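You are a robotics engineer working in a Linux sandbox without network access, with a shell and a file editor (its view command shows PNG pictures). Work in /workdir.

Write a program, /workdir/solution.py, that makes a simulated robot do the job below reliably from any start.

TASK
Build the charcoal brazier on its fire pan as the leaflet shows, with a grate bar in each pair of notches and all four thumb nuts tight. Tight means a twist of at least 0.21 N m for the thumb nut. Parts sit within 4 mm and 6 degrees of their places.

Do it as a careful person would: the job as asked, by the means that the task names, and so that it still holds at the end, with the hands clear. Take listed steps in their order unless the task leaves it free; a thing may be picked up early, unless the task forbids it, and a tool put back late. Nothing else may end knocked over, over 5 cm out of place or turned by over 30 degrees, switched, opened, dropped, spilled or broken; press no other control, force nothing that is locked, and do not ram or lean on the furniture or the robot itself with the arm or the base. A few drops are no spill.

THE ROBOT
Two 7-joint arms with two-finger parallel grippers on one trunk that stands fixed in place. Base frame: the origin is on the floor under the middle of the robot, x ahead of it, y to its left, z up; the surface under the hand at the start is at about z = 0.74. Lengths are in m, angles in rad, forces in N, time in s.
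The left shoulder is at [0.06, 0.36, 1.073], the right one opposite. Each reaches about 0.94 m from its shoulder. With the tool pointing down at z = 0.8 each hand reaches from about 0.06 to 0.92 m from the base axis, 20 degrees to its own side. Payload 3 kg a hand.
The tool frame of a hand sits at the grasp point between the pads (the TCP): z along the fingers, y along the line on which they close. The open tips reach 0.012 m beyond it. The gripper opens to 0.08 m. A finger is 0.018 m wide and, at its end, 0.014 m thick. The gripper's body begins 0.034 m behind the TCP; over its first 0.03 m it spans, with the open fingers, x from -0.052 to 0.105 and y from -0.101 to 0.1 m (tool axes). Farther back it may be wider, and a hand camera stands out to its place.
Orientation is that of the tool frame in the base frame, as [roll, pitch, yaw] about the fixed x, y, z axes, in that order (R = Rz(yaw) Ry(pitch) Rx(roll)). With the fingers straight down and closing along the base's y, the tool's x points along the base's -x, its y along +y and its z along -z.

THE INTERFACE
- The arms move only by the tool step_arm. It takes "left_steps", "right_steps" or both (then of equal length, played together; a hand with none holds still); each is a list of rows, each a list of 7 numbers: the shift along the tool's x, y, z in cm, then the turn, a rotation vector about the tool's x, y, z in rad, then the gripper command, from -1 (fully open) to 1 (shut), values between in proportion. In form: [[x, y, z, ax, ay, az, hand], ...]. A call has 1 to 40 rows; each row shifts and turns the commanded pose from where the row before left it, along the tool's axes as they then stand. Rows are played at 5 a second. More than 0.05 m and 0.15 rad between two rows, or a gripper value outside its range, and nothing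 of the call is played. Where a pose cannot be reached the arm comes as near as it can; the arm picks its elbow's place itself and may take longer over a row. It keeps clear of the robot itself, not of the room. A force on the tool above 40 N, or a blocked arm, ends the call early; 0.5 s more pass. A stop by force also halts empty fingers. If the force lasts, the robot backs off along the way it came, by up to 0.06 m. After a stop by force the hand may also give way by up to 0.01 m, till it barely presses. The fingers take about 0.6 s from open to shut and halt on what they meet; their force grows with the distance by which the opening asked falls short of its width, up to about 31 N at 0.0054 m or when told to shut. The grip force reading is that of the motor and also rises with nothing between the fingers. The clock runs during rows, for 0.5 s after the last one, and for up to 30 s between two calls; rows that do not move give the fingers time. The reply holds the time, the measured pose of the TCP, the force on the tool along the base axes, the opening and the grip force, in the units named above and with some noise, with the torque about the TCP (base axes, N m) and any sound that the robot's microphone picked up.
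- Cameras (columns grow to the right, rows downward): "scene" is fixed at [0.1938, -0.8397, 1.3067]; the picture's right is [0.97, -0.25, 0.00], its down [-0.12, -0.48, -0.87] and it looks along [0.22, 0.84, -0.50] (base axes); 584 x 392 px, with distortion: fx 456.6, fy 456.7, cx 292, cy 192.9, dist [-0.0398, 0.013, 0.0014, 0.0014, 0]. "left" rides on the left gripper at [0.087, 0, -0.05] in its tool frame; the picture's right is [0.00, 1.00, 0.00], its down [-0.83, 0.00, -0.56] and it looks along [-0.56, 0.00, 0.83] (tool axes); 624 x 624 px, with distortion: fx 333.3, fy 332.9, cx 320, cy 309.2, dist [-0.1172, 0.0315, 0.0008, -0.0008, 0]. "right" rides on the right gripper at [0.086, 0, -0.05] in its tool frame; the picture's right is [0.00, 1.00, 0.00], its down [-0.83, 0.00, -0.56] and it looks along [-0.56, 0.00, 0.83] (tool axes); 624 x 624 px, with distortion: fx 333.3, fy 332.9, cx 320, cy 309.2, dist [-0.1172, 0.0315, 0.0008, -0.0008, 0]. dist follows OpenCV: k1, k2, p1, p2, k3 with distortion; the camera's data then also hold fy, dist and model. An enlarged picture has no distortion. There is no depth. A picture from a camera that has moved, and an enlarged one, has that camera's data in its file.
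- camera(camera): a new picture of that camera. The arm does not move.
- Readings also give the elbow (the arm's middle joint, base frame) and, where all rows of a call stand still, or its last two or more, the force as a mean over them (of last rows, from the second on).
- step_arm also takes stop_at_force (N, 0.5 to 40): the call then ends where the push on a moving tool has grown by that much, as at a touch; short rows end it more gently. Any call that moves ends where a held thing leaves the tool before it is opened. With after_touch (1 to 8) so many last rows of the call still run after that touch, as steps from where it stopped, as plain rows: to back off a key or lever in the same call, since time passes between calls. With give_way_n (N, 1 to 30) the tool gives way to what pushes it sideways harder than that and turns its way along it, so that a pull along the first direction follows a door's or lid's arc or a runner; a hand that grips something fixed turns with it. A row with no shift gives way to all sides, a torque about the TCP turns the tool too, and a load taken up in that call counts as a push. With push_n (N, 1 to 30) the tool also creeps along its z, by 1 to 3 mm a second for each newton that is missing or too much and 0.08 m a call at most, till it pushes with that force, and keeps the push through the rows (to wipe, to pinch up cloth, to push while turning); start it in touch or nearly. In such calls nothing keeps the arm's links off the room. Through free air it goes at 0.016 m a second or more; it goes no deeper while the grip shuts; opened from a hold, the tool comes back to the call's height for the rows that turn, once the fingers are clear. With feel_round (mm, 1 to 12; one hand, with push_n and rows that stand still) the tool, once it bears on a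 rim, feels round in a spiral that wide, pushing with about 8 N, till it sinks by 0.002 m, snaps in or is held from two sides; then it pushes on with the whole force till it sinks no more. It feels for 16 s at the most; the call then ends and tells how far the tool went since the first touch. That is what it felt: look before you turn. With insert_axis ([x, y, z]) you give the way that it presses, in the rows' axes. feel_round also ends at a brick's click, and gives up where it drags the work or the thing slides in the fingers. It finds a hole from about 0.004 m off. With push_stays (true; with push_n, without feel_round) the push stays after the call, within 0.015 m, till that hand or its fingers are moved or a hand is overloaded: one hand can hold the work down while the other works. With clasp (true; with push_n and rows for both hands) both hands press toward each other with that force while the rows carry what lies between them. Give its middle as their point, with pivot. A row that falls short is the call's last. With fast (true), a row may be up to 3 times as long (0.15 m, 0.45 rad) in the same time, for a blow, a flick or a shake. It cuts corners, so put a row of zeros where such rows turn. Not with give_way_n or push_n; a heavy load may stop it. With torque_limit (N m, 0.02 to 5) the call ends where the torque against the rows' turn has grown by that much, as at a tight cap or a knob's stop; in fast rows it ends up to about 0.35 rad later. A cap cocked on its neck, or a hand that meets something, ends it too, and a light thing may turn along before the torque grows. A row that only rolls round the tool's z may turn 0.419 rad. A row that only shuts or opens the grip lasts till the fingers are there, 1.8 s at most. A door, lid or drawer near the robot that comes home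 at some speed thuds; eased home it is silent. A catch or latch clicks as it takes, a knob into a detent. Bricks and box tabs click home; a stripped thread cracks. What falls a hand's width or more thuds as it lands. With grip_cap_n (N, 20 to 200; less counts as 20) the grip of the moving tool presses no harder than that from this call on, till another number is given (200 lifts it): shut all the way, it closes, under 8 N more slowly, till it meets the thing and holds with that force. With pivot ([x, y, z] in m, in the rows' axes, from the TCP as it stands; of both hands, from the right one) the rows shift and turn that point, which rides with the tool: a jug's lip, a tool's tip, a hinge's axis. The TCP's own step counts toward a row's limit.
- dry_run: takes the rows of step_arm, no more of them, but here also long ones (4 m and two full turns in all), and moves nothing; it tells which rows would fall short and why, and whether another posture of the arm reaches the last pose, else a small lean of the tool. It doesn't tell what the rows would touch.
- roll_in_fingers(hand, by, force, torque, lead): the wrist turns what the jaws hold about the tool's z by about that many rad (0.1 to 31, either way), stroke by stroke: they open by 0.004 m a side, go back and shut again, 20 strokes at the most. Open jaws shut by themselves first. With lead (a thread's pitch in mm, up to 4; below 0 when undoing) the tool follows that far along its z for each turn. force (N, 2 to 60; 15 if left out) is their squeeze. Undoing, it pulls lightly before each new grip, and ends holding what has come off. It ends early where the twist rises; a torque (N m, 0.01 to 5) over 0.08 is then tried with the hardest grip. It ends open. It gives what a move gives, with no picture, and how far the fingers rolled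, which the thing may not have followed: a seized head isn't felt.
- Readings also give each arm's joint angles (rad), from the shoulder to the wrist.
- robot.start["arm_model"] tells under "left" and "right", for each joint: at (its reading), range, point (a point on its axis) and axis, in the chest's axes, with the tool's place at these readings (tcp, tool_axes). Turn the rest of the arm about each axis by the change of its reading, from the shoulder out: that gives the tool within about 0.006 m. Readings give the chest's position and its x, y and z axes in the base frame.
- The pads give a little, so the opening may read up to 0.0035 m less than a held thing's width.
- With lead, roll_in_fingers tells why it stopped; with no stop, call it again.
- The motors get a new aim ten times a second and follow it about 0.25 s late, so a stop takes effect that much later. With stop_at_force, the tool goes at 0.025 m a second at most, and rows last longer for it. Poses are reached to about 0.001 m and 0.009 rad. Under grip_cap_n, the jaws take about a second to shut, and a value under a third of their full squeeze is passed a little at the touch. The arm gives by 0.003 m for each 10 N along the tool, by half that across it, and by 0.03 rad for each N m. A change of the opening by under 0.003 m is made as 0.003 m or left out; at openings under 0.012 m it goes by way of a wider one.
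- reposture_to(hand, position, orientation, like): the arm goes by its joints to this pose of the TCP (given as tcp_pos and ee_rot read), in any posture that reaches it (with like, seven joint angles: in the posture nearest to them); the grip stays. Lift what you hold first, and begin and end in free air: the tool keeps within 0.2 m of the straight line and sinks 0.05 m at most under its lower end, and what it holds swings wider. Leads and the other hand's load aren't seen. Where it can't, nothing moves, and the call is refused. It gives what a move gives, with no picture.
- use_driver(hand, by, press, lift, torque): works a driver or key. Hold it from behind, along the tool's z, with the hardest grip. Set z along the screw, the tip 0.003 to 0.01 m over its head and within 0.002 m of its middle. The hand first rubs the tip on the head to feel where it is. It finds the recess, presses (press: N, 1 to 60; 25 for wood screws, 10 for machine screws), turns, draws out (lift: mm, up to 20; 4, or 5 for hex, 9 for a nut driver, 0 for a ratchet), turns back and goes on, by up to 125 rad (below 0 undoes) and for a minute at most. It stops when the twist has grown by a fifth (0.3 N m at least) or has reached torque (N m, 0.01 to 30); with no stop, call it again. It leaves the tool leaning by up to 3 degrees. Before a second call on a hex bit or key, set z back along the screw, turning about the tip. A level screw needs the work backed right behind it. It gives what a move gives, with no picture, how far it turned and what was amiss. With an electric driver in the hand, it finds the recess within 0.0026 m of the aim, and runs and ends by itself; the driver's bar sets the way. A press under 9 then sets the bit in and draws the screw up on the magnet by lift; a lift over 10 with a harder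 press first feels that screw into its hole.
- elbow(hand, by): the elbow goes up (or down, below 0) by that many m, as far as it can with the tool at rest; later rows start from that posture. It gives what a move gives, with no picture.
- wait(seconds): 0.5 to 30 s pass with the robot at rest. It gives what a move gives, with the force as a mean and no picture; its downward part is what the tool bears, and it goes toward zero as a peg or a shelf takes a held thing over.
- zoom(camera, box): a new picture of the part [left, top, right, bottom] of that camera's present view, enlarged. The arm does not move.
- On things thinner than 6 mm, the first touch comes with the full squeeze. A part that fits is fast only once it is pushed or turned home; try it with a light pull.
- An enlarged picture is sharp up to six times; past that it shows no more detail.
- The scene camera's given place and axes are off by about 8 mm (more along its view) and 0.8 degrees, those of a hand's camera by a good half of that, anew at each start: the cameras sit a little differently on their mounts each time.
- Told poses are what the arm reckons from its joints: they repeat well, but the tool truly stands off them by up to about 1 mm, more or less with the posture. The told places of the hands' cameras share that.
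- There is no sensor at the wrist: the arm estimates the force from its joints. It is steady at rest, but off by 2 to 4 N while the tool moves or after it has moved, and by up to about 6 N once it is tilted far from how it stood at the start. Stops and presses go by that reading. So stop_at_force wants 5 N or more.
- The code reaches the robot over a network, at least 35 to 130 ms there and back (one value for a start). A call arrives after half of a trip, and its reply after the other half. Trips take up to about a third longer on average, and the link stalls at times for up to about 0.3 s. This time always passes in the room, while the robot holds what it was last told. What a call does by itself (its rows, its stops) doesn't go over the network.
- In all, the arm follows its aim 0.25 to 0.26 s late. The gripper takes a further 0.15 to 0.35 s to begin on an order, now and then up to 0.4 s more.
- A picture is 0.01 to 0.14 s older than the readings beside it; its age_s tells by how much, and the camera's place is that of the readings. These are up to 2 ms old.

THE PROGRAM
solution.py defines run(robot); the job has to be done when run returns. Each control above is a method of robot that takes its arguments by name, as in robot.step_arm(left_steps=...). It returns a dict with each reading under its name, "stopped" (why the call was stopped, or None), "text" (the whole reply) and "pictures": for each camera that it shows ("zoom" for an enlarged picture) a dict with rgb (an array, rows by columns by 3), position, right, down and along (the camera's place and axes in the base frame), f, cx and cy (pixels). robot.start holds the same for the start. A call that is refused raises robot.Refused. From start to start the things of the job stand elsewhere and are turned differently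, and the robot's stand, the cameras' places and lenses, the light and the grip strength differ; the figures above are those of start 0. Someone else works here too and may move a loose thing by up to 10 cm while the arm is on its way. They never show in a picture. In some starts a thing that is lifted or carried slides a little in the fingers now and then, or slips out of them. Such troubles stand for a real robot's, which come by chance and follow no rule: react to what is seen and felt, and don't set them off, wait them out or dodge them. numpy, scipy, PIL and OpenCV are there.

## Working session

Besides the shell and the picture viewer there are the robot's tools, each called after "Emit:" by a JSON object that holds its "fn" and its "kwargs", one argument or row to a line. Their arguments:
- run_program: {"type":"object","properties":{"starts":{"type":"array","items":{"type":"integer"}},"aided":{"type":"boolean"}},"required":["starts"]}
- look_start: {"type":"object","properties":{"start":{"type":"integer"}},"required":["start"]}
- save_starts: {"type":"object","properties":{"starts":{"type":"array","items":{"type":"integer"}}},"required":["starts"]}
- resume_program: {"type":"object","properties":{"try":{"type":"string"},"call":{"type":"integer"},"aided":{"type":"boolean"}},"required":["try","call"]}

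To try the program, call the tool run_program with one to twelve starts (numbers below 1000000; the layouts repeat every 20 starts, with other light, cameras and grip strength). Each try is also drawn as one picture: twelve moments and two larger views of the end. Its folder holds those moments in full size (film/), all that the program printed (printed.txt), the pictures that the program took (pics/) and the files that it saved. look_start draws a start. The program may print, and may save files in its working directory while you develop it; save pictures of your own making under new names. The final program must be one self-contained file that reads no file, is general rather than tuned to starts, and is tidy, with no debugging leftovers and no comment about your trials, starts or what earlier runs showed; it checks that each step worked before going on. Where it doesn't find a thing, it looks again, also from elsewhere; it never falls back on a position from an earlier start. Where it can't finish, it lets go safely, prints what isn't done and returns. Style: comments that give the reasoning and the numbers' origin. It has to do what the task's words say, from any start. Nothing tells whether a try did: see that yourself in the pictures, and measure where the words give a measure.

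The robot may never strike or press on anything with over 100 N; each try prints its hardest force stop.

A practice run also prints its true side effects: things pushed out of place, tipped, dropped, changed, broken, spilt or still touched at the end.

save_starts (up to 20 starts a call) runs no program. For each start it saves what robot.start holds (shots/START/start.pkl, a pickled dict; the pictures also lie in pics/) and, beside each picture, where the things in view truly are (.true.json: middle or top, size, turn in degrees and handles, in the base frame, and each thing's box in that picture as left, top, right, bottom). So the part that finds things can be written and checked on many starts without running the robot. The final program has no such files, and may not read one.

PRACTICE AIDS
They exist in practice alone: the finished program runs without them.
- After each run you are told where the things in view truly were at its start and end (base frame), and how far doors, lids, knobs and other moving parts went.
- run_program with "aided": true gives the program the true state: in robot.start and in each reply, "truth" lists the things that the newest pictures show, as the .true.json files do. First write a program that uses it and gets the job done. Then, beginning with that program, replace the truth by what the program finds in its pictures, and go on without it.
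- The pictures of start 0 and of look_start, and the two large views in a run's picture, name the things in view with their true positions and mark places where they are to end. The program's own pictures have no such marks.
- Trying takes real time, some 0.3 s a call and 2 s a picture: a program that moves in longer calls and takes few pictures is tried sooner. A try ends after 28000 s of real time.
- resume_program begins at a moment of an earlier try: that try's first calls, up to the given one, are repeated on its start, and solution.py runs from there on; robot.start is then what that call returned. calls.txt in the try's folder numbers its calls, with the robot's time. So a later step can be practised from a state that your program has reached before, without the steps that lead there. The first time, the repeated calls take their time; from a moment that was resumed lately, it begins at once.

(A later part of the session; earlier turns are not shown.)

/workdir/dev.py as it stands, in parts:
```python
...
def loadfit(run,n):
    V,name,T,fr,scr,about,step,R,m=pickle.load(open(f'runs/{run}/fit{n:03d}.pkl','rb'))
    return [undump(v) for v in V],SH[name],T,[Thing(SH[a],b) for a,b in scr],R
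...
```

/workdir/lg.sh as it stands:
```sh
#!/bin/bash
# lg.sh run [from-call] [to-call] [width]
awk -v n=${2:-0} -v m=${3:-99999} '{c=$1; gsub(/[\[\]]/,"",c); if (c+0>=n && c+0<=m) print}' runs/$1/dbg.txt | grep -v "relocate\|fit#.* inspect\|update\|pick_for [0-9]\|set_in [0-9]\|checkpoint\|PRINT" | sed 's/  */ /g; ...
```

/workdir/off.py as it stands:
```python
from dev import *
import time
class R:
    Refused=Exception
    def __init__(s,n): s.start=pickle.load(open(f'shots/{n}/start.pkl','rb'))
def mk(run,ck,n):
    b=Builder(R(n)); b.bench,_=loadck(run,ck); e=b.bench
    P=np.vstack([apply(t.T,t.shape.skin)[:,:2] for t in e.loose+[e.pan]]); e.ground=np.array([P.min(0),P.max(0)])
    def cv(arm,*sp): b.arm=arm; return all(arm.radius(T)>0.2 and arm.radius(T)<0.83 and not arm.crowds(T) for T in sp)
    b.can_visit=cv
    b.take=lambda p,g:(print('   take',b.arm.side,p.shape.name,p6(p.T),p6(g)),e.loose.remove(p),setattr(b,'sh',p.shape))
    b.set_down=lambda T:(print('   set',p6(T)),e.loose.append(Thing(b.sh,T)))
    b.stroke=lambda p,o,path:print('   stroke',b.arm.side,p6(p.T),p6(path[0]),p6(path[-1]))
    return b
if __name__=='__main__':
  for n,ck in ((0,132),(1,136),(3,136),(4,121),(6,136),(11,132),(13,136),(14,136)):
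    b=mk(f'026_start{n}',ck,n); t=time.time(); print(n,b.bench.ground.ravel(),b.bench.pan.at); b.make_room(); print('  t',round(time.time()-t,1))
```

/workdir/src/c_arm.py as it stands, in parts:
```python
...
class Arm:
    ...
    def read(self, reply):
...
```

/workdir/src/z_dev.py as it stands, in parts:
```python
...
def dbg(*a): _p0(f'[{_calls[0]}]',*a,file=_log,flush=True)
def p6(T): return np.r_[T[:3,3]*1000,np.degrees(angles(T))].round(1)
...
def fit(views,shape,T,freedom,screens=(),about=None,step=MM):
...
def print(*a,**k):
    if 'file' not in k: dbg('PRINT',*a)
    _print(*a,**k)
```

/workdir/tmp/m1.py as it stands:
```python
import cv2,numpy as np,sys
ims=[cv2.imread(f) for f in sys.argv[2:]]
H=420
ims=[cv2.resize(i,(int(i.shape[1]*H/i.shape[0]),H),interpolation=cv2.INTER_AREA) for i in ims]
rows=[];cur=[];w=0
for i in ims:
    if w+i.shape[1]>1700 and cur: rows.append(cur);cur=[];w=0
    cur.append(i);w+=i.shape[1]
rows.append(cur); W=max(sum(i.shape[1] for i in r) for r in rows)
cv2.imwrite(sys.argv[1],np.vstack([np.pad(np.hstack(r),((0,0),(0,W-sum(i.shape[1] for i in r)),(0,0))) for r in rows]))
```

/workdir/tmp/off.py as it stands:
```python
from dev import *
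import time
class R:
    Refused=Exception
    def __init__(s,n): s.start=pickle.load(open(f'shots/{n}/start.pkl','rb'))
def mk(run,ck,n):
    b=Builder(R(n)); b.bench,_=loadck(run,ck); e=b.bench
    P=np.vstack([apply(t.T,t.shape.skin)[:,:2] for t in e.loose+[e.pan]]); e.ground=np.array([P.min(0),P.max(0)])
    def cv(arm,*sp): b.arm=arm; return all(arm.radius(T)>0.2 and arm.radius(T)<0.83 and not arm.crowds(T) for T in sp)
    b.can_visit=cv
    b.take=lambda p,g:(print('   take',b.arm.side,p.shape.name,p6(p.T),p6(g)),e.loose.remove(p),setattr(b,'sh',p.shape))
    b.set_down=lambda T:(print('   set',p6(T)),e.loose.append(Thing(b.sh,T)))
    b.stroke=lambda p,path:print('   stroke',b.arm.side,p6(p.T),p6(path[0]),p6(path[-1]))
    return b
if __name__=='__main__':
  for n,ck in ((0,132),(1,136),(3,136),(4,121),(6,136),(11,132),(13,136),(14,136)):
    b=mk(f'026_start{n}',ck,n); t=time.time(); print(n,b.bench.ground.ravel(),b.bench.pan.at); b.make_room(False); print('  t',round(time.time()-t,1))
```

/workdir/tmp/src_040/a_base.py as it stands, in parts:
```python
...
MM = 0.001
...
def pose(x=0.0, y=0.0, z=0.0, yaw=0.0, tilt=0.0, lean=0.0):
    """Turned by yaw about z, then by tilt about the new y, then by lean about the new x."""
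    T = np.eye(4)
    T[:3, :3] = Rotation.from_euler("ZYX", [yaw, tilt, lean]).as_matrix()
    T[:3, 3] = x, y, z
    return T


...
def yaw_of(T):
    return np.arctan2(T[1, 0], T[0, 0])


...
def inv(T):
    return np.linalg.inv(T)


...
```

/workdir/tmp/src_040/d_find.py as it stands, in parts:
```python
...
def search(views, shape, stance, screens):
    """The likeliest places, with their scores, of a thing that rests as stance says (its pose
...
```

View /workdir/tmp/a.jpg

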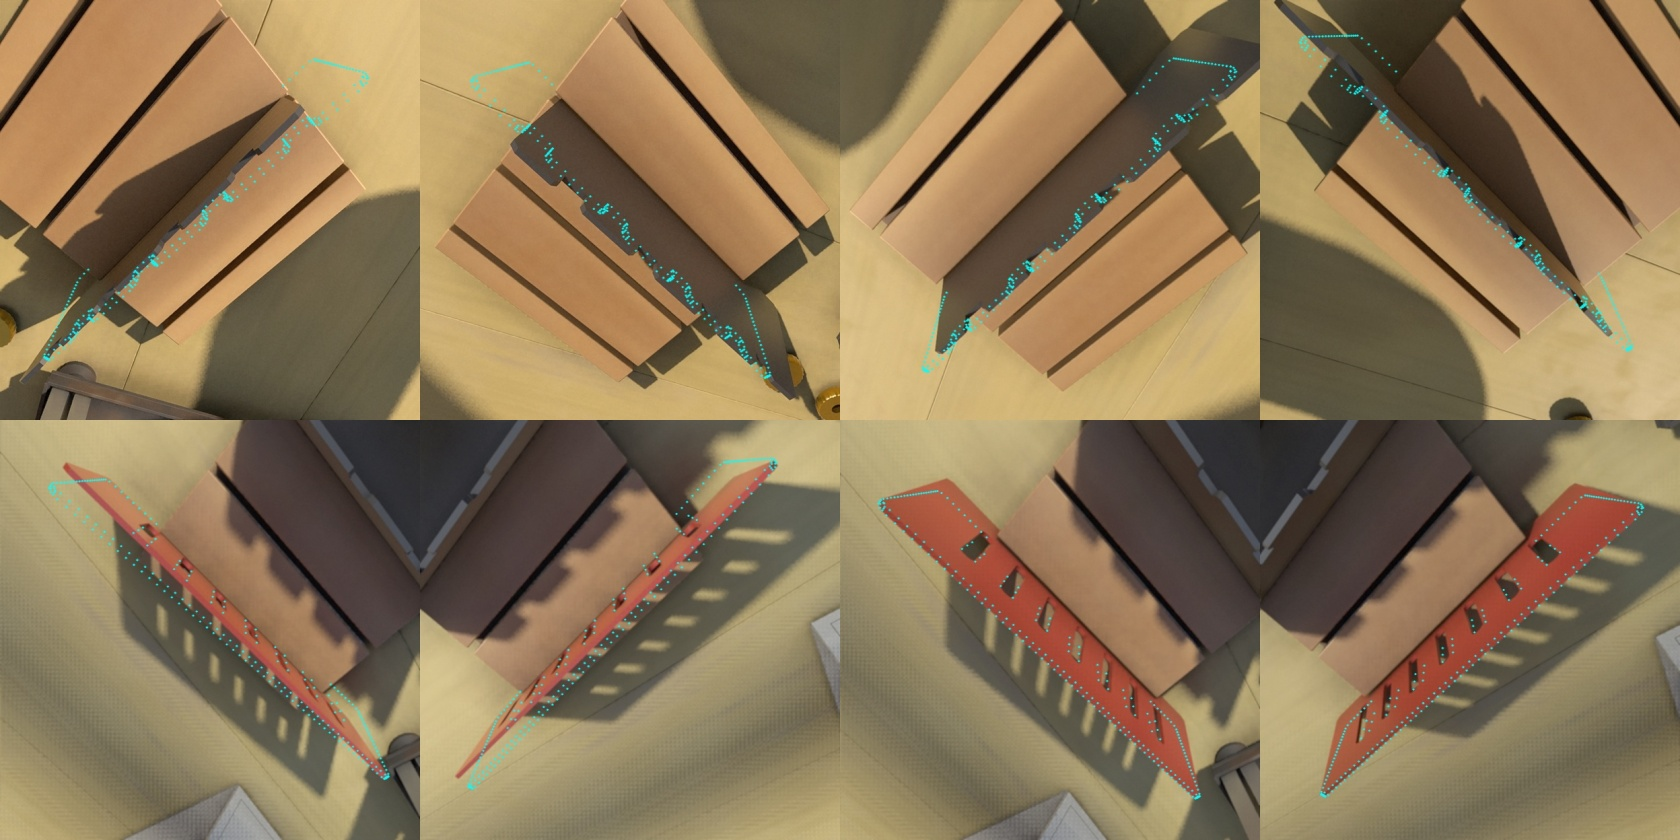

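```bash
cd /workdir; grep -n "slipped\|left the tool\|ODD" runs/042_start200/dbg.txt | grep -v PRINT | sed 's/  */ /g; s/\[ /[/g' | cut -c1-150; grep -n "update" runs/042_start200/dbg.txt | sed -n '4,6p' | cut -c1-200; echo; for r in runs/026* runs/030* runs/032* runs/035* runs/040* runs/042*; do grep -h "left the tool" $r/dbg.txt | sed "s|^|$(basename $r) |" ; done | wc -l;  for r in runs/026* runs/030* runs/032* runs/035* runs/040* runs/042*; do grep -B4 "PRINT.*plate slipped" $r/dbg.txt | grep "step_arm" | tail -3 | sed "s|^|$(basename $r) |; s/  */ /g" | cut -c1-130; done; cat src/z_inj.py | head -42
```

```text
360:[1273] step_arm right p [0.5694 0.1171 0.9233] F [0.1, 0.5, 0.7] w 0.0 | heard: thud stopped in row 10 (right hand): the held thing left the tool;
361:[1273] set_in TROUBLE the thumb nut slipped out of the fingers
422:[1458] step_arm left p [0.5666 0.2223 0.7796] F [1.1, 0.5, 0.6] w 0.0 | stopped in row 4 (left hand): the held thing left the tool; the commanded 
423:[1458] take TROUBLE the thumb nut slipped out of the fingers
366:[1310] update [('thumb n', 335, -140), ('thumb n', 566, 222), ('thumb n', 310, -203)] 18s
428:[1495] update [('thumb n', 566, 223)] 20s
459:[1599] update [] 17s

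62
032_start112 [560] step_arm right p [ 0.5092 -0.1527 0.9601] F [-1.3, 0.4, 0.2] w 0.0 | stopped in row 4 (right hand): the held th
032_start112 [800] step_arm right p [ 0.4478 -0.0522 0.9987] F [-0.6, 0.9, 0.1] w 0.0 | heard: thud stopped in row 13 (right hand)
040_start215 [423] step_arm right p [ 0.5459 -0.2159 0.9609] F [0.1, 0.8, 1.6] w 0.0 | stopped in row 4 (right hand): the held thi
042_start202 [424] step_arm right p [ 0.6357 -0.2845 0.8543] F [-1.1, -0.5, 0.1] w 0.0 | stopped in row 4 (right hand): the held t
042_start202 [558] step_arm right p [ 0.6435 -0.2846 0.8541] F [-1.4, 0.4, -1.0] w 0.0 | stopped in row 4 (right hand): the held t
042_start209 [490] step_arm right p [ 0.4499 -0.008 0.8447] F [-0.4, -0.7, 7.4] w 0.0022 | 
042_start209 [495] step_arm right p [ 0.4496 -0.0091 0.87 ] F [0.9, 0.9, -0.9] w 0.0 | stopped in row 4 (right hand): the held thi
042_start215 [333] step_arm right p [ 0.5007 -0.2239 0.8541] F [0.4, -1.3, -0.3] w 0.0 | stopped in row 4 (right hand): the held t

# ---- fault injection for testing the recoveries
import random
_rng=random.Random(); _due=[None]; P_DROP=0.3; P_SLIDE=0.4
_take=Builder.take
def take(s,part,grasp):
    _due[0]=None
    if part.shape in PLATES and _rng.random()<P_SLIDE:
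        up,tilt=_rng.uniform(0.004,0.011),_rng.choice((0,0,0.05,-0.05)); dbg('INJECT slide',round(up*1000,1),tilt)
        _take(s,part,grasp@pose(0,0,up,0,tilt)); s.arm.held.T=pose(0,0,up,0,tilt)@s.arm.held.T; return
    _take(s,part,grasp)
    if part.shape not in PLATES and grasp is HANDLING[part.shape].grasp and part.shape is not UPTURNED and _rng.random()<P_DROP: _due[0]=_rng.uniform(0.15,1)
Builder.take=take
_play2=Arm.play
def play(s,rows,**o):
    if s.held and _due[0] and len(rows)>6:
        k=int(_due[0]*len(rows)); _due[0]=None; name=s.held.shape.name; _play2(s,rows[:max(k,1)],exact=False); s.held=None
        dbg('INJECT drop',name,p6(inv(_B[0].bench.pan.T)@s.T)[:4]); s.grip(s.opening+0.014); s.grip(0)
        raise Trouble(f"the {name} was let go")
    return _play2(s,rows,**o)
Arm.play=play
def persist(s,step,*arguments):
    lost=0
    for attempt in range(10):
        try: step(*arguments,again=attempt>0); return True
        except (Trouble,s.robot.Refused) as trouble:
            dbg('PRINT',trouble); lost+='was found' in str(trouble)
            if lost>=2: break
    return False
Builder.persist=persist
def run(robot):
    try:
        _rng.seed(int(robot.start['pictures']['scene']['rgb'].astype(int).sum())); b=begin(robot); failed=[]
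        for i,place in enumerate(PLACES):
            if not b.persist(b.build_in,place):
                failed.append(i); dbg('FAILED',i)
                if place.shape not in (BAR,NUT): break
            b.arm.read(b.robot.wait(seconds=0.5)); checkpoint(b)
        b.persist(b.withdraw); print('END',len(b.bench.built),failed)
    except Exception: print(traceback.format_exc()[-900:])
```

View /workdir/runs/042_start200/film.png

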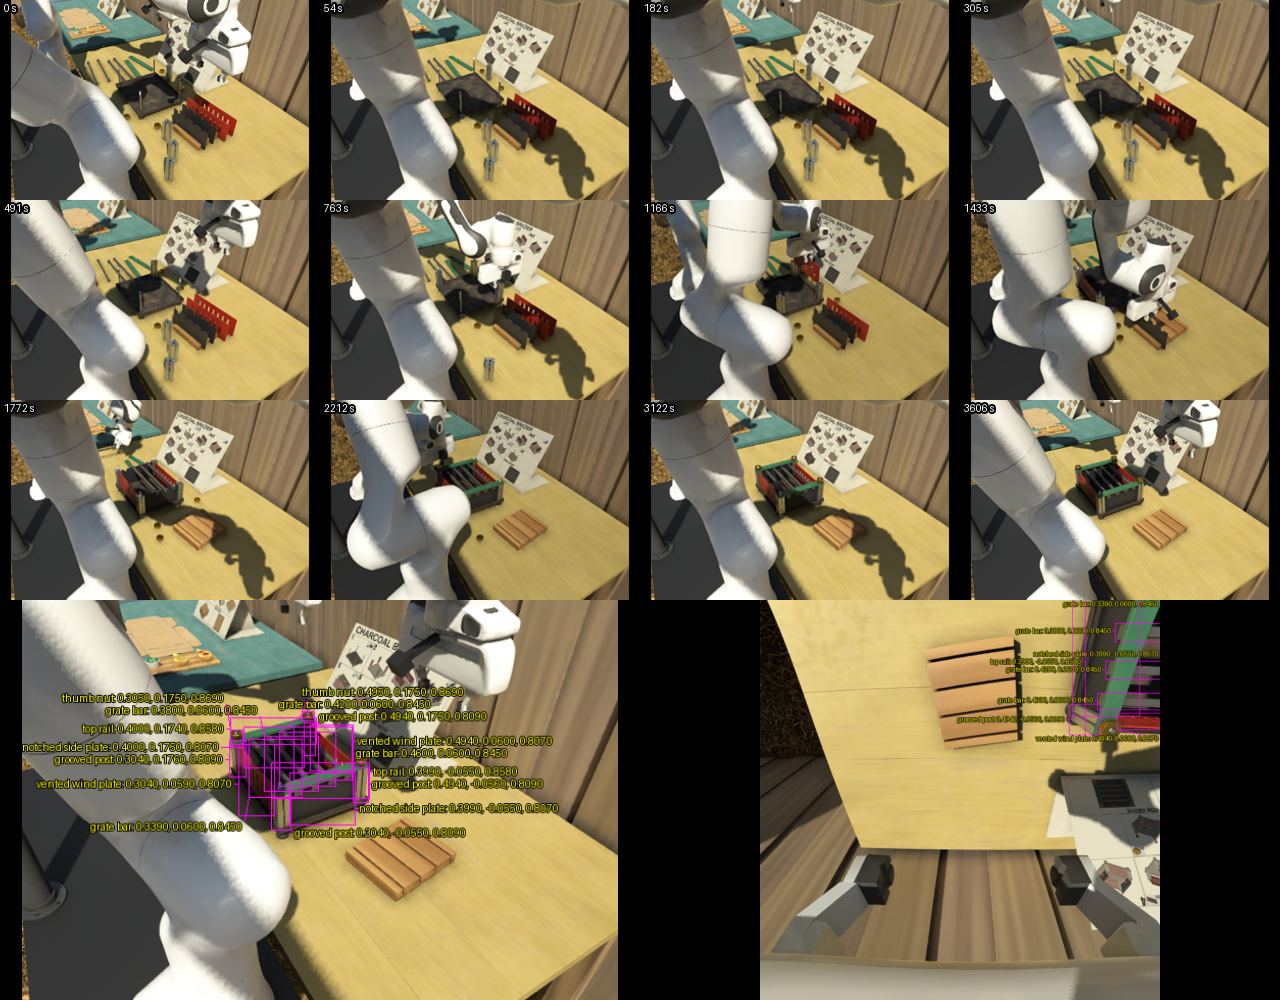

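```bash
cd /workdir; grep -n "checkpoint 1[3-8]\|take .* nut\|set_down \[\|update\|slipped" runs/042_start200/dbg.txt | grep -v PRINT | sed 's/  */ /g; s/\[ /[/g; s/ w 0.*//' | cut -c1-330 | sed -n '1,26p' | sed "s/('\(post\|grate b\|top rai\|vented \|notched\)', [-0-9]*, [-0-9]*), //g"; cat tmp/t6.py | head -20
```

```text
15:[131] update [('grate b', 228, 39
23:[162] take right thumb nut [248.1 -27.3 0. ]
26:[169] set_down [580. -82.7 747. 180. 0. 0. ] 0s
86:[370] take left thumb nut [571. 34.6 0. ]
89:[376] set_down [310. -202.7 747. 0. 0. 0. ] 0s
110:[423] update [('thumb n', 311, -203), ('thumb n', 335, -140), ('thumb n
131:[476] update [('thumb n', 581, -82), ('thumb n', 310, -203), ('thumb n'
140:[506] set_down [310. -262.8 785. 135. 0. 0. ] 0s
265:[997] set_down [460. 517.2 748. 0. 0. 0. ] 0s
290:[1065] set_down [400. 517.2 748. 0. 0. 0. ] 0s
335:[1198] checkpoint 13
350:[1250] checkpoint 14
358:[1271] take right thumb nut [581.2 -81.3 157.5]
361:[1273] set_in TROUBLE the thumb nut slipped out of the fingers
366:[1310] update [('thumb n', 335, -140), ('thumb n', 566, 222), ('thumb n', 310, -203)] 18s
377:[1338] take right thumb nut [335.7 -139.6 90. ]
392:[1378] checkpoint 15
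400:[1399] take left thumb nut [310. -202.7 -112.5]
415:[1439] checkpoint 16
423:[1458] take TROUBLE the thumb nut slipped out of the fingers
428:[1495] update [('thumb n', 566, 223)] 20s
439:[1524] take left thumb nut [566.5 223.6 0. ]
453:[1564] checkpoint 17
459:[1599] update [] 17s
469:[1644] update [] 18s
479:[1689] update [] 20s
import sys,os,re; sys.path.insert(0,'/workdir')
from off import *
def pics(run):
    d=f'runs/{run}/pics/'
    fs=sorted([x[:-5] for x in os.listdir(d) if x.endswith('json')],key=lambda x:int(x.split('_')[0]))
    return [(x,json.load(open(d+x+'.json'))) for x in fs]
if __name__=='__main__':
  for run,ck in (('035_start105',1279),('035_start1',1484)):
    ck=max(c for c in [int(x[2:-4]) for x in os.listdir('runs/'+run) if x.startswith('ck')] if c<=ck)
    st=viewpoint((0.45,0.08,TABLE_Z),0.48,tilt=0.2)@CAMERA
    n=0
    for x,j in pics(run):
        if 'zoom' not in x and 'scene' not in x and int(x.split('_')[0])>900 and np.linalg.norm(np.array(j['position'])-st[:3,3])<0.015:
            e,err=loadck(run,ck); v=picview(run,x,err[0 if 'left' in x else 1]); t=time.time()
            whole=group("brazier", [(PAN, np.eye(4))] + [(part.shape, part.T) for part in e.built], np.pi)
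            for off in (pose(),pose(0.06,-0.05,0,0.15),pose(-0.07,0.04,0,-0.2)):
                T,m=fit([v],whole,e.pan.T@off,[0.1,0.1,0,0,0,0.3],step=2*MM)
                print(run,x,len(e.built),p6(e.pan.T@off)[[0,1,3]],p6(T)[[0,1,3]],round(m,2),round(time.time()-t,1))
            n+=1
            if n>1: break
```

```bash
cd /workdir; cat > tmp/pics.py <<'EOF'
import os,sys,re
def pics(run):
    """picture file for each camera call"""
    d=f'runs/{run}/pics/'
    fs=sorted([x[:-5] for x in os.listdir(d) if x.endswith('json')],key=lambda x:int(x.split('_')[0]))
    return fs
if __name__=='__main__':
    run=sys.argv[1]; fs=pics(run); print(len(fs),fs[:6],fs[-3:])
    calls=[l.split() for l in open(f'runs/{run}/calls.txt')]
    cams=[c for c in calls if c[-1] in('camera','zoom')]; print(len(cams))
    fs=[f for f in fs if not f.startswith('000_')]
    print([(c[0],f) for c,f in zip(cams,fs) if int(sys.argv[2])<=int(c[0])<=int(sys.argv[3])])
EOF
./py tmp/pics.py 042_start200 1274 1310; ls runs/042_start200/film | tr '\n' ' '
```

```text
643 ['000_left', '000_scene', '000_right', '008_left', '012_left', '013_zoom'] ['2127_zoom', '2130_left', '2131_zoom']
640
[('1280', '1342_right'), ('1281', '1343_zoom'), ('1282', '1344_zoom'), ('1283', '1345_zoom'), ('1284', '1346_zoom'), ('1287', '1349_right'), ('1290', '1352_right'), ('1293', '1355_right'), ('1296', '1358_right'), ('1301', '1363_left'), ('1304', '1367_left'), ('1307', '1370_left'), ('1310', '1373_left')]
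00_0s.png 01_54s.png 02_182s.png 03_305s.png 04_491s.png 05_763s.png 06_1166s.png 07_1433s.png 08_1772s.png 09_2212s.png 10_3122s.png 11_3606s.png 
```

```bash
cd /workdir; P=runs/042_start200/pics; ./py tmp/m1.py tmp/a.jpg $P/1349_right.png $P/1352_right.png $P/1363_left.png $P/1367_left.png $P/1342_right.png $P/1373_left.png runs/042_start200/film/09_2212s.png
```

```text
(no output)
```

View /workdir/tmp/a.jpg

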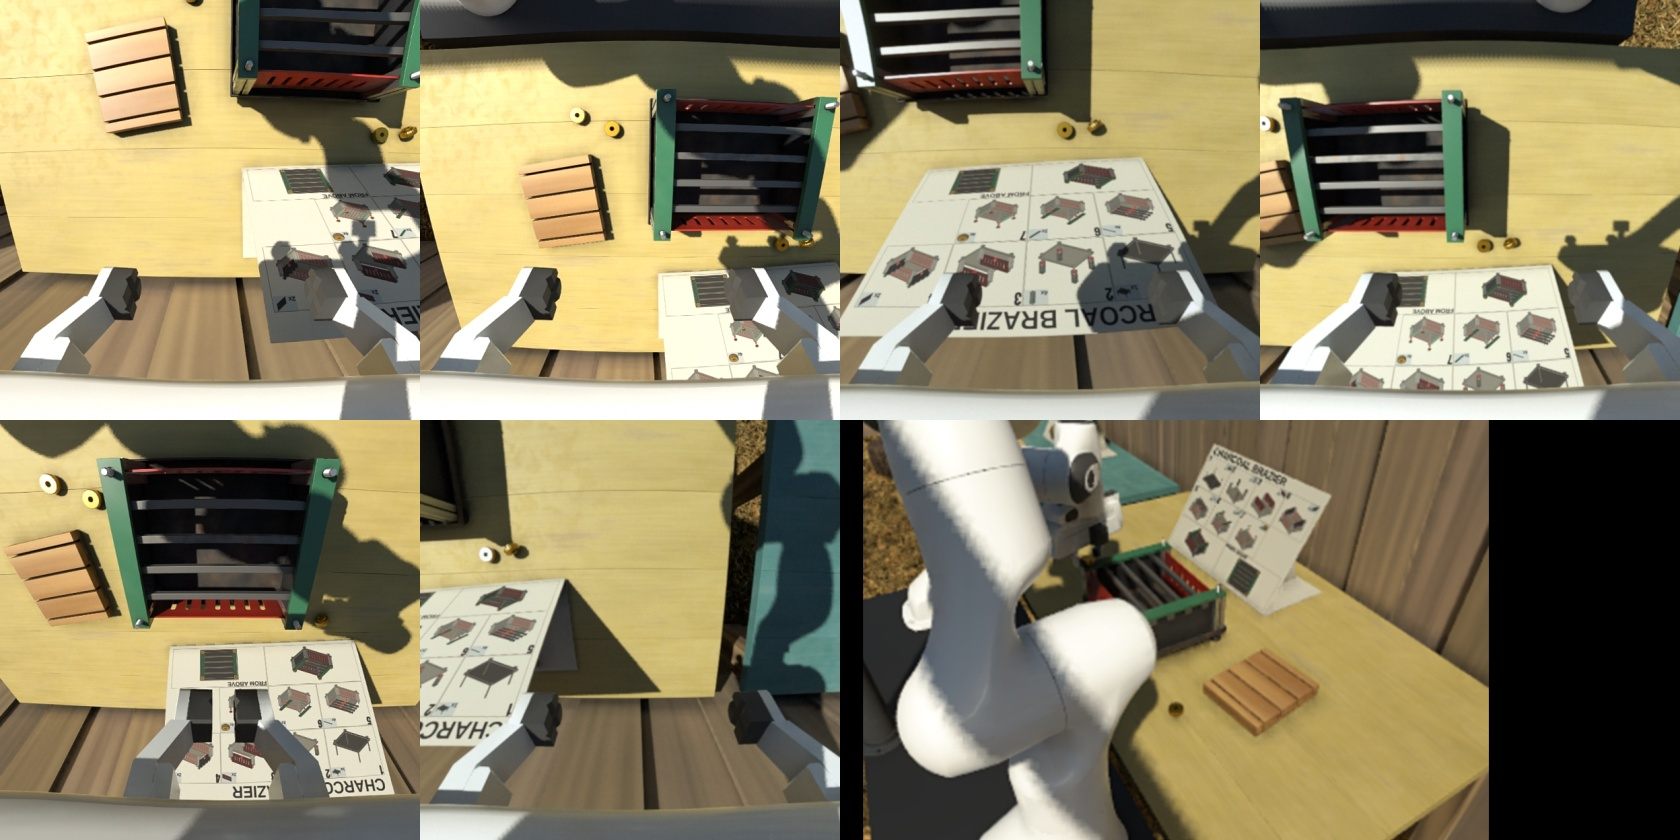

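```bash
cd /workdir; cat src/b_vision.py; sed -n 20,60p dev.py
```

```text
# ---------------------------------------------------------------- seeing

def edge_field(rgb, blur):
    """The direction of the edges in a picture as (cos, sin) of the doubled angle. Taken from
    the logarithm of the colours and saturating at a step of some 10 %, it is nearly the same
    in sun and shade, and it averages to zero over grain."""
    image = np.log(cv2.GaussianBlur(rgb.astype(np.float32), (0, 0), blur) + 20)
    gx, gy = cv2.Sobel(image, -1, 1, 0) / 8, cv2.Sobel(image, -1, 0, 1) / 8
    xx, yy, xy = (gx * gx).sum(2), (gy * gy).sum(2), (gx * gy).sum(2)
    return np.dstack([xx - yy, 2 * xy]) / (xx + yy + (0.04 / max(blur, 1)) ** 2)[..., None]


def doubled(tangents):
    """What edge_field shows on an edge that runs along these directions of the picture."""
    u, v = tangents[..., 0], tangents[..., 1]
    return np.stack([v * v - u * u, -2 * u * v], -1) / (u * u + v * v + 1e-12)[..., None]


def sample(image, uv):
    uv = np.clip(uv, -9, 9999).astype(np.float32)
    return cv2.remap(image, uv[..., 0], uv[..., 1], cv2.INTER_LINEAR, borderMode=cv2.BORDER_REPLICATE)


class View:
    """A picture of a hand's camera, with where the camera truly was."""

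    def __init__(self, picture, arm):
        self.rgb, self.arm = picture["rgb"], arm
        self.f = np.array([picture["f"], picture.get("fy", picture["f"])])
        self.centre = np.array([picture["cx"], picture["cy"]])
        self.dist = picture.get("dist")
        self.told = np.eye(4)
        axes = np.array([picture[key] for key in ("right", "down", "along")]).T
        self.told[:3, :3], self.told[:3, 3] = Rotation.from_matrix(axes).as_matrix(), picture["position"]
        self.told_hand, self.joint_axes, self.opening = arm.told, arm.joint_axes(), arm.opening
        self.fields = {}
        self.correct(arm.errors)

    def correct(self, errors):
        """Apply a calibration: six errors of the camera's mount, then those of the arm."""
        arm_error = nudge(errors[6:] @ self.joint_axes)
        self.T, self.hand = arm_error @ self.told @ nudge(errors[:6]), arm_error @ self.told_hand
        self.eye = self.T[:3, 3]

    def project(self, points):
        local = (points - self.eye) @ self.T[:3, :3]
        depth = np.maximum(local[..., 2], 1e-3)
        x, y = np.clip(local[..., 0] / depth, -2, 2), np.clip(local[..., 1] / depth, -2, 2)
        if self.dist is not None:
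            k1, k2, p1, p2, k3 = self.dist
            r2 = x * x + y * y
            k = 1 + r2 * (k1 + r2 * (k2 + r2 * k3))
            x, y = (x * k + 2 * p1 * x * y + p2 * (r2 + 2 * x * x),
                    y * k + p1 * (r2 + 2 * y * y) + 2 * p2 * x * y)
        return np.stack([x, y], -1) * self.f + self.centre

    def scale(self, points):
        """Pixels to the metre at these points."""
        return self.f[0] / np.maximum((points - self.eye) @ self.T[:3, 2], 1e-3)

    def shows(self, points, screens=()):
        """Which points lie in the picture, hidden neither by the hand nor by the screens."""
        uv = self.project(points)
        seen = np.all((uv > 4) & (uv < np.array(self.rgb.shape[1::-1]) - 5), axis=-1)
        back = inv(self.hand)
        local, eye = apply(back, points), apply(back, self.eye)
        for bounds in hand_boxes(self.opening)[:7]:
            seen &= ~box_hides(local, eye, bounds + [[-MM], [MM]])
        for thing in screens:
            seen &= ~thing.hides(points, self.eye)
        return seen

    def field(self, blur):
        blur = 2 ** (round(2 * np.log2(max(blur, 0.7))) / 2)
        if blur not in self.fields:
            self.fields[blur] = edge_field(self.rgb, blur)
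        return self.fields[blur]

    def edges_of(self, shape, T, screens=()):
        """The edge samples of a thing that this picture should show, in the thing's frame."""
        edges = shape.seen_from(apply(inv(T), self.eye))
        return edges[self.shows(apply(T, edges[:, :3]), screens)]

    def trace(self, edges, poses):
        """Where edge samples fall in the picture, and their directions there, for a stack of poses."""
        R, p = np.swapaxes(poses[..., :3, :3], -1, -2), poses[..., None, :3, 3]
        points = edges[:, :3] @ R + p
        uv = self.project(points)
        return uv, self.project(points + edges[:, 3:] @ R * 1e-4) - uv

    def agreement(self, edges, poses, blur):
        """For each pose and sample: 1 where the picture has an edge that way, about 0 by chance."""
        uv, along = self.trace(edges, poses)
        field = self.field(blur * np.median(self.scale(apply(poses[0], edges[:, :3]))))
        return (sample(field, uv) * doubled(along)).sum(-1)

    def nearest_edges(self, edges, T, reach):
        """For each sample the strongest edge within reach across it: its pixel, normal and weight."""
        uv, along = self.trace(edges, T)
        normal = along[:, ::-1] * [1, -1] / (np.linalg.norm(along, axis=1)[:, None] + 1e-12)
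        span = np.maximum(reach * self.scale(apply(T, edges[:, :3])), 1.5)
        steps = np.linspace(-1.2, 1.2, 25)
        image = np.log(cv2.GaussianBlur(self.rgb.astype(np.float32), (0, 0), max(0.7, np.median(span) / 8)) + 20)
        profile = sample(image, uv[:, None] + normal[:, None] * (span[:, None] * steps)[..., None])
        slope = np.linalg.norm(profile[:, 2:] - profile[:, :-2], axis=2)
        best = (np.sqrt(slope) * np.exp(-0.5 * steps[1:-1] ** 2)).argmax(1).clip(2, 20)
        around = best[:, None] + np.arange(-2, 3)
        peak = np.take_along_axis(slope, around, 1) ** 2 + 1e-12
        offset = (peak * steps[1:-1][around]).sum(1) / peak.sum(1) * span
        return uv + normal * offset[:, None], normal, np.minimum(np.sqrt(peak.sum(1)) / 0.08, 1)


def fit(views, shape, T, freedom, screens=(), about=None, step=MM):
    """Fit a thing's edges to pictures. freedom gives how far it may be off in each of x, y, z
    and the turns about them, in the frame about (its own, if none is given). A grid search
    with that step finds the place, least squares on the edges refines it. Returns the pose
    and how well its edges agree with the pictures, from about 0 to 1."""
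    about = T if about is None else about
    inside, freedom = inv(about) @ T, np.array(freedom, float)
    free = np.flatnonzero(freedom)
    lever = np.linalg.norm(apply(inside, shape.edges[:, :3]), axis=1).mean()
    unit = np.r_[np.ones(3), np.full(3, 1 / lever)]

    def posed(x):
        full = np.zeros(np.shape(x)[:-1] + (6,))
        full[..., free] = x * unit[free]
        return about @ nudge(full) @ inside

    def visible(at):
        pairs = [(view, view.edges_of(shape, at, screens)) for view in views]
        return [(view, edges) for view, edges in pairs if len(edges) >= 3]

    x, span = np.zeros(len(free)), freedom[free] / unit[free]
    while True:
        # Where the grid would be too large, a coarser one is searched first.
        coarse = max(step, (np.prod(2 * span + step) / 6000) ** (1 / len(free)))
        counts = np.ceil(span / coarse)
        grid = x + np.array(list(itertools.product(*[np.arange(-n, n + 1) for n in counts]))) * coarse
        pairs = visible(posed(x))
        if not pairs:
            return T, 0.0
        poses = posed(grid)
        thin = 1 + sum(len(edges) for _, edges in pairs) // 250
        x = grid[sum(view.agreement(edges[::thin], poses, coarse / 2).sum(1) for view, edges in pairs).argmax()]
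        if coarse <= step:
            break
        span = np.minimum(span, 2 * coarse)

    for reach in (1.5 * step, step, 0.6 * step):
        at = posed(x)
        found = [(view, edges, *view.nearest_edges(edges, at, reach), view.scale(apply(at, edges[:, :3])))
                 for view, edges in visible(at)]

        def misfit(trial, start=x, found=found):
            trial_pose = posed(trial)
            rows = [((view.project(apply(trial_pose, edges[:, :3])) - pixel) * normal).sum(1) * weight / scale
                    for view, edges, pixel, normal, weight, scale in found]
            return np.concatenate(rows + [0.2 * (trial - start)]) / reach

        x = least_squares(misfit, x, bounds=(x - 2 * reach, x + 2 * reach), loss="cauchy", f_scale=0.25,
                          x_scale=MM, max_nfev=12).x
    return posed(x), score(views, shape, posed(x), screens, step / 3)


def score(views, shape, T, screens=(), blur=MM / 3):
    """How well the pictures agree with a thing at that pose, from about 0 to 1."""
    pairs = [(view, view.edges_of(shape, T, screens)) for view in views]
    marks = [view.agreement(edges, T[None], blur)[0] for view, edges in pairs if len(edges) >= 3]
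    return float(np.concatenate(marks).mean()) if marks else 0.0


class Plan:
    """Pictures rectified onto a level plane and merged. Edges that truly lie at that height
    fall together, all others fade."""

    def __init__(self, views, z, low, high, pixel):
        self.low, self.pixel = np.array(low, float), pixel
        xs, ys = np.arange(low[0], high[0], pixel), np.arange(low[1], high[1], pixel)
        points = np.dstack(np.meshgrid(xs, ys) + (np.full((len(ys), len(xs)), z),))
        self.field, total = np.zeros(points.shape[:2] + (2,), np.float32), np.full(points.shape[:2], 1e-3, np.float32)
        for view in views:
            sparse = points[::4, ::4]
            rays = sparse - view.eye
            # Steep, near views show the most.
            weight = view.shows(sparse) * (rays[..., 2] / np.linalg.norm(rays, axis=2)) ** 4
            weight = cv2.resize(cv2.erode(weight.astype(np.float32), np.ones((3, 3))), points.shape[1::-1])
            blur = max(0.01, 0.4 * pixel * view.f[0] / (view.eye[2] - z) - 0.4)
            flat = sample(cv2.GaussianBlur(view.rgb, (0, 0), blur), view.project(points))
            self.field += edge_field(flat, 0.7) * weight[..., None]
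            total += weight
        self.field /= total[..., None]

    def matches(self, edges, yaws, count, spacing):
        """The best places for a level outline, as (x, y, yaw), no two within spacing."""
        best, best_yaw = np.full(self.field.shape[:2], -1.0), np.zeros(self.field.shape[:2])
        for yaw in yaws:
            R = pose(yaw=yaw)[:2, :2]
            spots = edges[:, :2] @ R.T / self.pixel
            middle = np.ceil(np.abs(spots).max(0)).astype(int) + 1
            corner, rest = np.floor(spots).astype(int) + middle, spots % 1
            kernel = np.zeros((*(2 * middle[::-1] + 1), 2), np.float32)
            for du, dv in itertools.product((0, 1), repeat=2):
                share = np.abs(1 - du - rest[:, 0]) * np.abs(1 - dv - rest[:, 1]) / len(edges)
                np.add.at(kernel, (corner[:, 1] + dv, corner[:, 0] + du), doubled(edges[:, 3:5] @ R.T) * share[:, None])
            match = sum(cv2.filter2D(self.field[..., i], -1, kernel[..., i], borderType=cv2.BORDER_CONSTANT) for i in (0, 1))
            best_yaw[match > best] = yaw
            best = np.maximum(best, match)
        places = []
        for _ in range(count):
            v, u = np.unravel_index(best.argmax(), best.shape)
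            places.append((*(self.low + np.array([u, v]) * self.pixel), best_yaw[v, u]))
            spread = pose(yaw=best_yaw[v, u])[:2, :2] @ (np.array([[1, 1, -1, -1], [1, -1, -1, 1]]) * np.array(spacing)[:, None])
            cv2.fillConvexPoly(best, np.round(spread.T / self.pixel + [u, v]).astype(np.int32), -1.0)
        return places
    o=pickle.load(open(f[0],'rb'))
    return [undump(d) for d in o['survey']], o
def ray(v,uv):
    p=cv2.undistortPoints(np.array([[uv]],float),np.array([[v.f[0],0,v.centre[0]],[0,v.f[1],v.centre[1]],[0,0,1]]),None if v.dist is None else np.array(v.dist))[0,0]
    d=v.T[:3,:3]@np.r_[p,1]; return v.eye,d/np.linalg.norm(d)
def tri(obs):
    A=0;b=0
    for v,uv in obs:
        e,d=ray(v,uv); M=np.eye(3)-np.outer(d,d); A=A+M; b=b+M@e
    return np.linalg.solve(A,b)
def onz(v,uv,z):
    e,d=ray(v,uv); return e+d*(z-e[2])/d[2]
STARTS=[0,1,2,3,4,5,6,7,8,9,11,12,13,14]
SH={x.name:x for x in (POST,WIND,SIDE,BAR,RAIL,NUT,STUD,PAN,RACK,LEAFLET,FALLEN,UPTURNED)}
def p6(T): return np.r_[T[:3,3]*1000,np.degrees(angles(T))].round(1)
def loadfit(run,n):
    V,name,T,fr,scr,about,step,R,m=pickle.load(open(f'runs/{run}/fit{n:03d}.pkl','rb'))
    return [undump(v) for v in V],SH[name],T,[Thing(SH[a],b) for a,b in scr],R
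import json
def picview(run,name,errors=None):
    j=json.load(open(f'runs/{run}/pics/{name}.json')); j['rgb']=cv2.imread(f'runs/{run}/pics/{name}.png')[:,:,::-1].copy()
    class A: pass
    a=A(); a.opening=0.08; a.errors=np.zeros(14) if errors is None else np.r_[errors[:6],np.zeros(8)]; a.joint_axes=lambda:np.zeros((8,6))
    cam=np.eye(4); cam[:3,:3]=np.array([j[k] for k in ('right','down','along')]).T; cam[:3,3]=j['position']
    m=np.eye(4); m[:3,:3]=OVER@np.array([[0,1,0],[-.829,0,-.559],[-.559,0,.829]]).T; m[:3,3]=[-.087,0,.05]
    a.told=cam@inv(m); return View(j,a)
def loadck(run,n):
    d=pickle.load(open(f'runs/{run}/ck{n}.pkl','rb')); e=Bench(); x,l,bu,sl=d['bench']; un=lambda t:None if t is None else Thing(SH[t[0]],t[1])
    e.pan,e.leaflet,e.rack=[un(t) for t in x]; e.loose=[un(t) for t in l]; e.built=[un(t) for t in bu]; e.slots=[SLOTS[i] for i in sl]
    return e,[a[0] for a in d['arms']]
```

```bash
cd /workdir; ./lg.sh 042_start209 455 496 170; grep -c grip_anew runs/04[02]*/dbg.txt | grep -v ":0"; grep -h -B8 "grip_anew" runs/04[02]*/dbg.txt runs/03[025]*/dbg.txt | grep "true in hand\|held" | sed 's/  */ /g; s/\[ /[/g' | awk 'NR%1==0' | cut -c1-100 | head -24
```

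```text
[455] inspect [0.1 -0.1 -0. 0.2 0. 0. ]
[464] measure_pan [450. 8.8 -0.1] [0.78, 0.53, 0.66, 0.54] #91
[481] take right vented wind plate [584.2 -276. 91.6] w 0.0022 g 34.1 F [0.6 -0.1 -1.5]
[484] true in hand [18.8 0.5 -37.6] tilt 0
[486] fit#95 held 0.72 [18.2 -39.1] -> [15.9 0.1 -39.2 0.2 2.9 0. ]
[486] fit#96 held 0.72 [18.2 -39.1] -> [15.5 0.1 -39.5 0.2 3.4 0. ]
[489] lower -0.2 [] [0.7 0.5 -0.2 -0.4 0. 0.2] [1.1 0.6 3. ]
[490] step_arm right p [0.4499 -0.008 0.8447] F [-0.4, -0.7, 7.4] w 0.0022 | 
[495] step_arm right p [0.4496 -0.0091 0.87 ] F [0.9, 0.9, -0.9] w 0.0 | the held thing left the tool; the commanded pose is now the measured one
[495] grip_anew TROUBLE the vented wind plate slipped out of the fingers
[495] set_in TROUBLE the vented wind plate slipped out of the fingers
runs/040_start213/dbg.txt:1
runs/042_start208/dbg.txt:3
runs/042_start209/dbg.txt:1
[633] true in hand [-1. 0.2 -44.7] tilt 0
[635] fit#114 held 0.71 [-1.6 -37.9] -> [-1. 0.8 -40.7 0.2 -2.5 0. ]
[635] fit#115 held 0.82 [-1.6 -37.9] -> [-4.8 0.2 -48.2 -0.3 3. -0. ]
[357] true in hand [17.1 0.2 -37.8] tilt 0
[359] fit#61 held 0.77 [17.2 -37.7] -> [17. -0.2 -35.6 -0. 1.1 0. ]
[359] fit#62 held 0.69 [17.2 -37.7] -> [11.1 -0.7 -45.8 -0.4 8.4 -0. ]
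[440] true in hand [17.5 0. -38.3] tilt 0
[442] fit#74 held 0.61 [18.1 -38.4] -> [17.2 -0.3 -37.7 -0.1 2. -0. ]
[442] fit#75 held 0.61 [18.1 -38.4] -> [17. -0.4 -38.3 -0.1 2.2 -0. ]
[592] true in hand [-2.7 -0.1 -38.7] tilt 0
[594] fit#98 held 0.59 [-2.1 -38.5] -> [-4.5 0.5 -38.9 -0. 3.7 0. ]
[594] fit#99 held 0.58 [-2.1 -38.5] -> [-9.3 0.3 -43.9 -0.3 9.5 -0. ]
[484] true in hand [18.8 0.5 -37.6] tilt 0
[486] fit#95 held 0.72 [18.2 -39.1] -> [15.9 0.1 -39.2 0.2 2.9 0. ]
[486] fit#96 held 0.72 [18.2 -39.1] -> [15.5 0.1 -39.5 0.2 3.4 0. ]
[495] step_arm right p [0.4496 -0.0091 0.87 ] F [0.9, 0.9, -0.9] w 0.0 | stopped in row 4 (right han
[506] true in hand [-8.2 0. -46.9] tilt 38
[513] true in hand [-8. -0.3 -47.2] tilt 38
[515] fit#81 held 0.35 [21.6 -40.1] -> [20.7 -0.6 -40.3 0.3 2.4 0. ]
[515] fit#82 held 0.25 [21.6 -40.1] -> [23. -1.8 -54. -0.4 -8.6 0. ]
[686] true in hand [-0.4 0. -43.9] tilt 3
[688] fit#105 held 0.35 [-2.4 -39.4] -> [-4.2 -0.3 -43.4 1.4 1.1 0. ]
[688] fit#106 held 0.73 [-2.4 -39.4] -> [-4.9 -0.4 -53.7 0.2 2.6 0. ]
[769] true in hand [-2.7 1.1 -48.9] tilt 0
```

```bash
cd /workdir; cat > tmp/t10.py <<'EOF'
import sys,os,re,time; sys.path.insert(0,'/workdir')
from off import *
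def slotfit(views,shape,T0,screens):
    drop=pose(z=-36*MM)
    pivot=pose(*(T0@drop)[:3,3],yaw_of(T0))
    res=[fit(views,shape,pivot@pose(lean=lean)@inv(drop),[0.05,0.012,0,0,0,0.06],screens,pivot) for lean in (0,0.1,-0.1)]
    T,m=max(res,key=lambda r:r[1])
    T2,m2=fit(views,shape,T,[MM,2*MM,0,0.05,0,0.01],screens,T@pose(z=shape.half[2]))
    return [round(r[1],2) for r in res],T,T2,m2
cases=[]
for run in ['042_start224','042_start202','042_start209','040_start215','042_start215','042_start208','042_start217','040_start213']:
    L=open(f'runs/{run}/dbg.txt').read().split('\n'); k=0
    for l in L:
        m=re.search(r'fit#(\d+) relocate (notched|vented)',l)
        if m and os.path.exists(f'runs/{run}/fit{int(m[1]):03d}.pkl'):
            v=loadfit(run,int(m[1]))
            if len(v[0])==2 and k<4: cases.append((run,int(m[1]),l.split()[6],v)); k+=1
for run,n,old,(views,shape,T,scr,R) in cases:
    t=time.time(); ms,T1,T2,m=slotfit(views,shape,T,scr)
    print(run[4:],n,shape.name[:6],old,ms,round(m,2),p6(inv(T)@T2),p6(T2)[:4],round(time.time()-t))
EOF
./py tmp/t10.py | sed 's/  */ /g; s/\[ /[/g'
```

```text
start224 121 notche 0.60 [0.6, 0.33, 0.36] 0.6 [1.1 -0.7 0. 0.2 -0. 0. ] [427.2 -94.3 791. 65.6] 1
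start224 132 notche 0.06 [0.37, 0.54, 0.32] 0.55 [20.3 -3.6 -0.2 0.2 0. 6.1] [478.8 -96.7 790.8 65.6] 1
start224 157 notche 0.03 [0.31, 0.29, 0.52] 0.53 [-20.3 3.8 -0.2 -0.1 -0. -6.1] [479.3 -97.2 790.8 -114.4] 1
start224 182 notche 0.02 [0.31, 0.11, 0.52] 0.52 [-21.4 4.5 -0.2 -0.4 -0. -6.1] [479.1 -97.1 790.8 -114.5] 1
start202 100 vented 0.40 [0.4, 0.72, 0.25] 0.72 [-0.2 -3.4 -0.2 -0.2 0. 5.8] [636.4 -267.8 790.8 100.2] 1
start202 125 vented 0.19 [0.42, 0.23, 0.75] 0.78 [0.2 7.2 -0.2 0.2 0. -6.1] [636.2 -267.8 790.8 100.1] 1
start202 148 vented 0.20 [0.42, 0.23, 0.75] 0.77 [-0.8 8.6 -0.2 -0.5 -0. -6.1] [636. -267.8 790.8 100.1] 1
start202 171 vented 0.25 [0.39, 0.73, 0.15] 0.76 [-1.3 -5. -0.2 -0. -0. 6.2] [636. -267.6 790.8 -79.9] 1
start209 127 vented 0.05 [0.29, 0.28, 0.3] 0.3 [39.1 11.3 -0.2 0.7 -0. -5.5] [571.2 -237.5 790.8 92.2] 1
start209 163 vented 0.05 [0.24, 0.26, 0.29] 0.33 [39.8 12.2 -0.1 0.8 0.1 -6.5] [570.6 -237.3 790.9 92.3] 1
start209 186 vented 0.06 [0.22, 0.29, 0.27] 0.29 [-39.6 -11.8 -0.2 0.7 0. 5.2] [571. -236.8 790.8 -87.8] 1
start209 211 vented 0.03 [0.27, 0.3, 0.26] 0.3 [-39. -11.2 -0.2 0.4 0. 4.9] [571.5 -237.9 790.8 -88.1] 2
start215 90 vented 0.44 [0.44, 0.77, 0.2] 0.79 [-0.3 -4.2 -0.2 -0.3 0. 6. ] [546. -196.5 790.8 101.9] 2
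start215 101 notche 0.05 [0.3, 0.52, 0.09] 0.53 [0.4 -11.4 -0.2 -0.2 -0. 6. ] [421. -222.7 790.8 102. ] 1
start215 126 notche 0.26 [0.26, 0.46, 0.24] 0.47 [1.5 -4.4 -0.2 -0.4 0. 6. ] [464.8 -213.4 790.8 101.9] 1
start215 151 notche 0.33 [0.33, 0.28, 0.55] 0.56 [-2.2 4.2 -0.2 -0.2 0. -6. ] [420.6 -222.1 790.8 -78.1] 1
start215 81 vented 0.45 [0.45, 0.78, 0.4] 0.78 [0.3 -3.9 -0.2 -0. -0. 5.9] [501.5 -206.2 790.8 102. ] 1
start215 103 notche 0.52 [0.52, 0.27, 0.37] 0.52 [0.5 -2.4 0. 0.1 0. 0.1] [412. -224.9 791. 102.1] 1
start215 114 notche 0.56 [0.56, 0.32, 0.33] 0.56 [0.5 -2.3 0. 0.1 0. 0. ] [455.9 -215.6 791. 102.1] 1
start208 84 notche 0.60 [0.6, 0.36, 0.36] 0.6 [-0.2 -0.5 0. -0. 0. 0. ] [511.1 -297.6 791. 90.7] 1
start208 95 notche 0.57 [0.57, 0.34, 0.33] 0.57 [0. -0.4 0. 0. -0. 0.1] [556.1 -296.8 791. 90.7] 1
start217 80 notche 0.59 [0.59, 0.38, 0.37] 0.59 [0.4 -0.1 0. -0. 0. -0.1] [513.2 -200.3 791. 74.7] 1
start217 91 notche 0.59 [0.59, 0.38, 0.35] 0.59 [0.4 -0.1 0. 0. 0. 0. ] [469.7 -188.5 791. 74.8] 1
start213 111 notche 0.56 [0.56, 0.36, 0.36] 0.56 [-1.1 -1.6 0. 0.2 0. 0.1] [345. -252. 791. -96.5] 1
```

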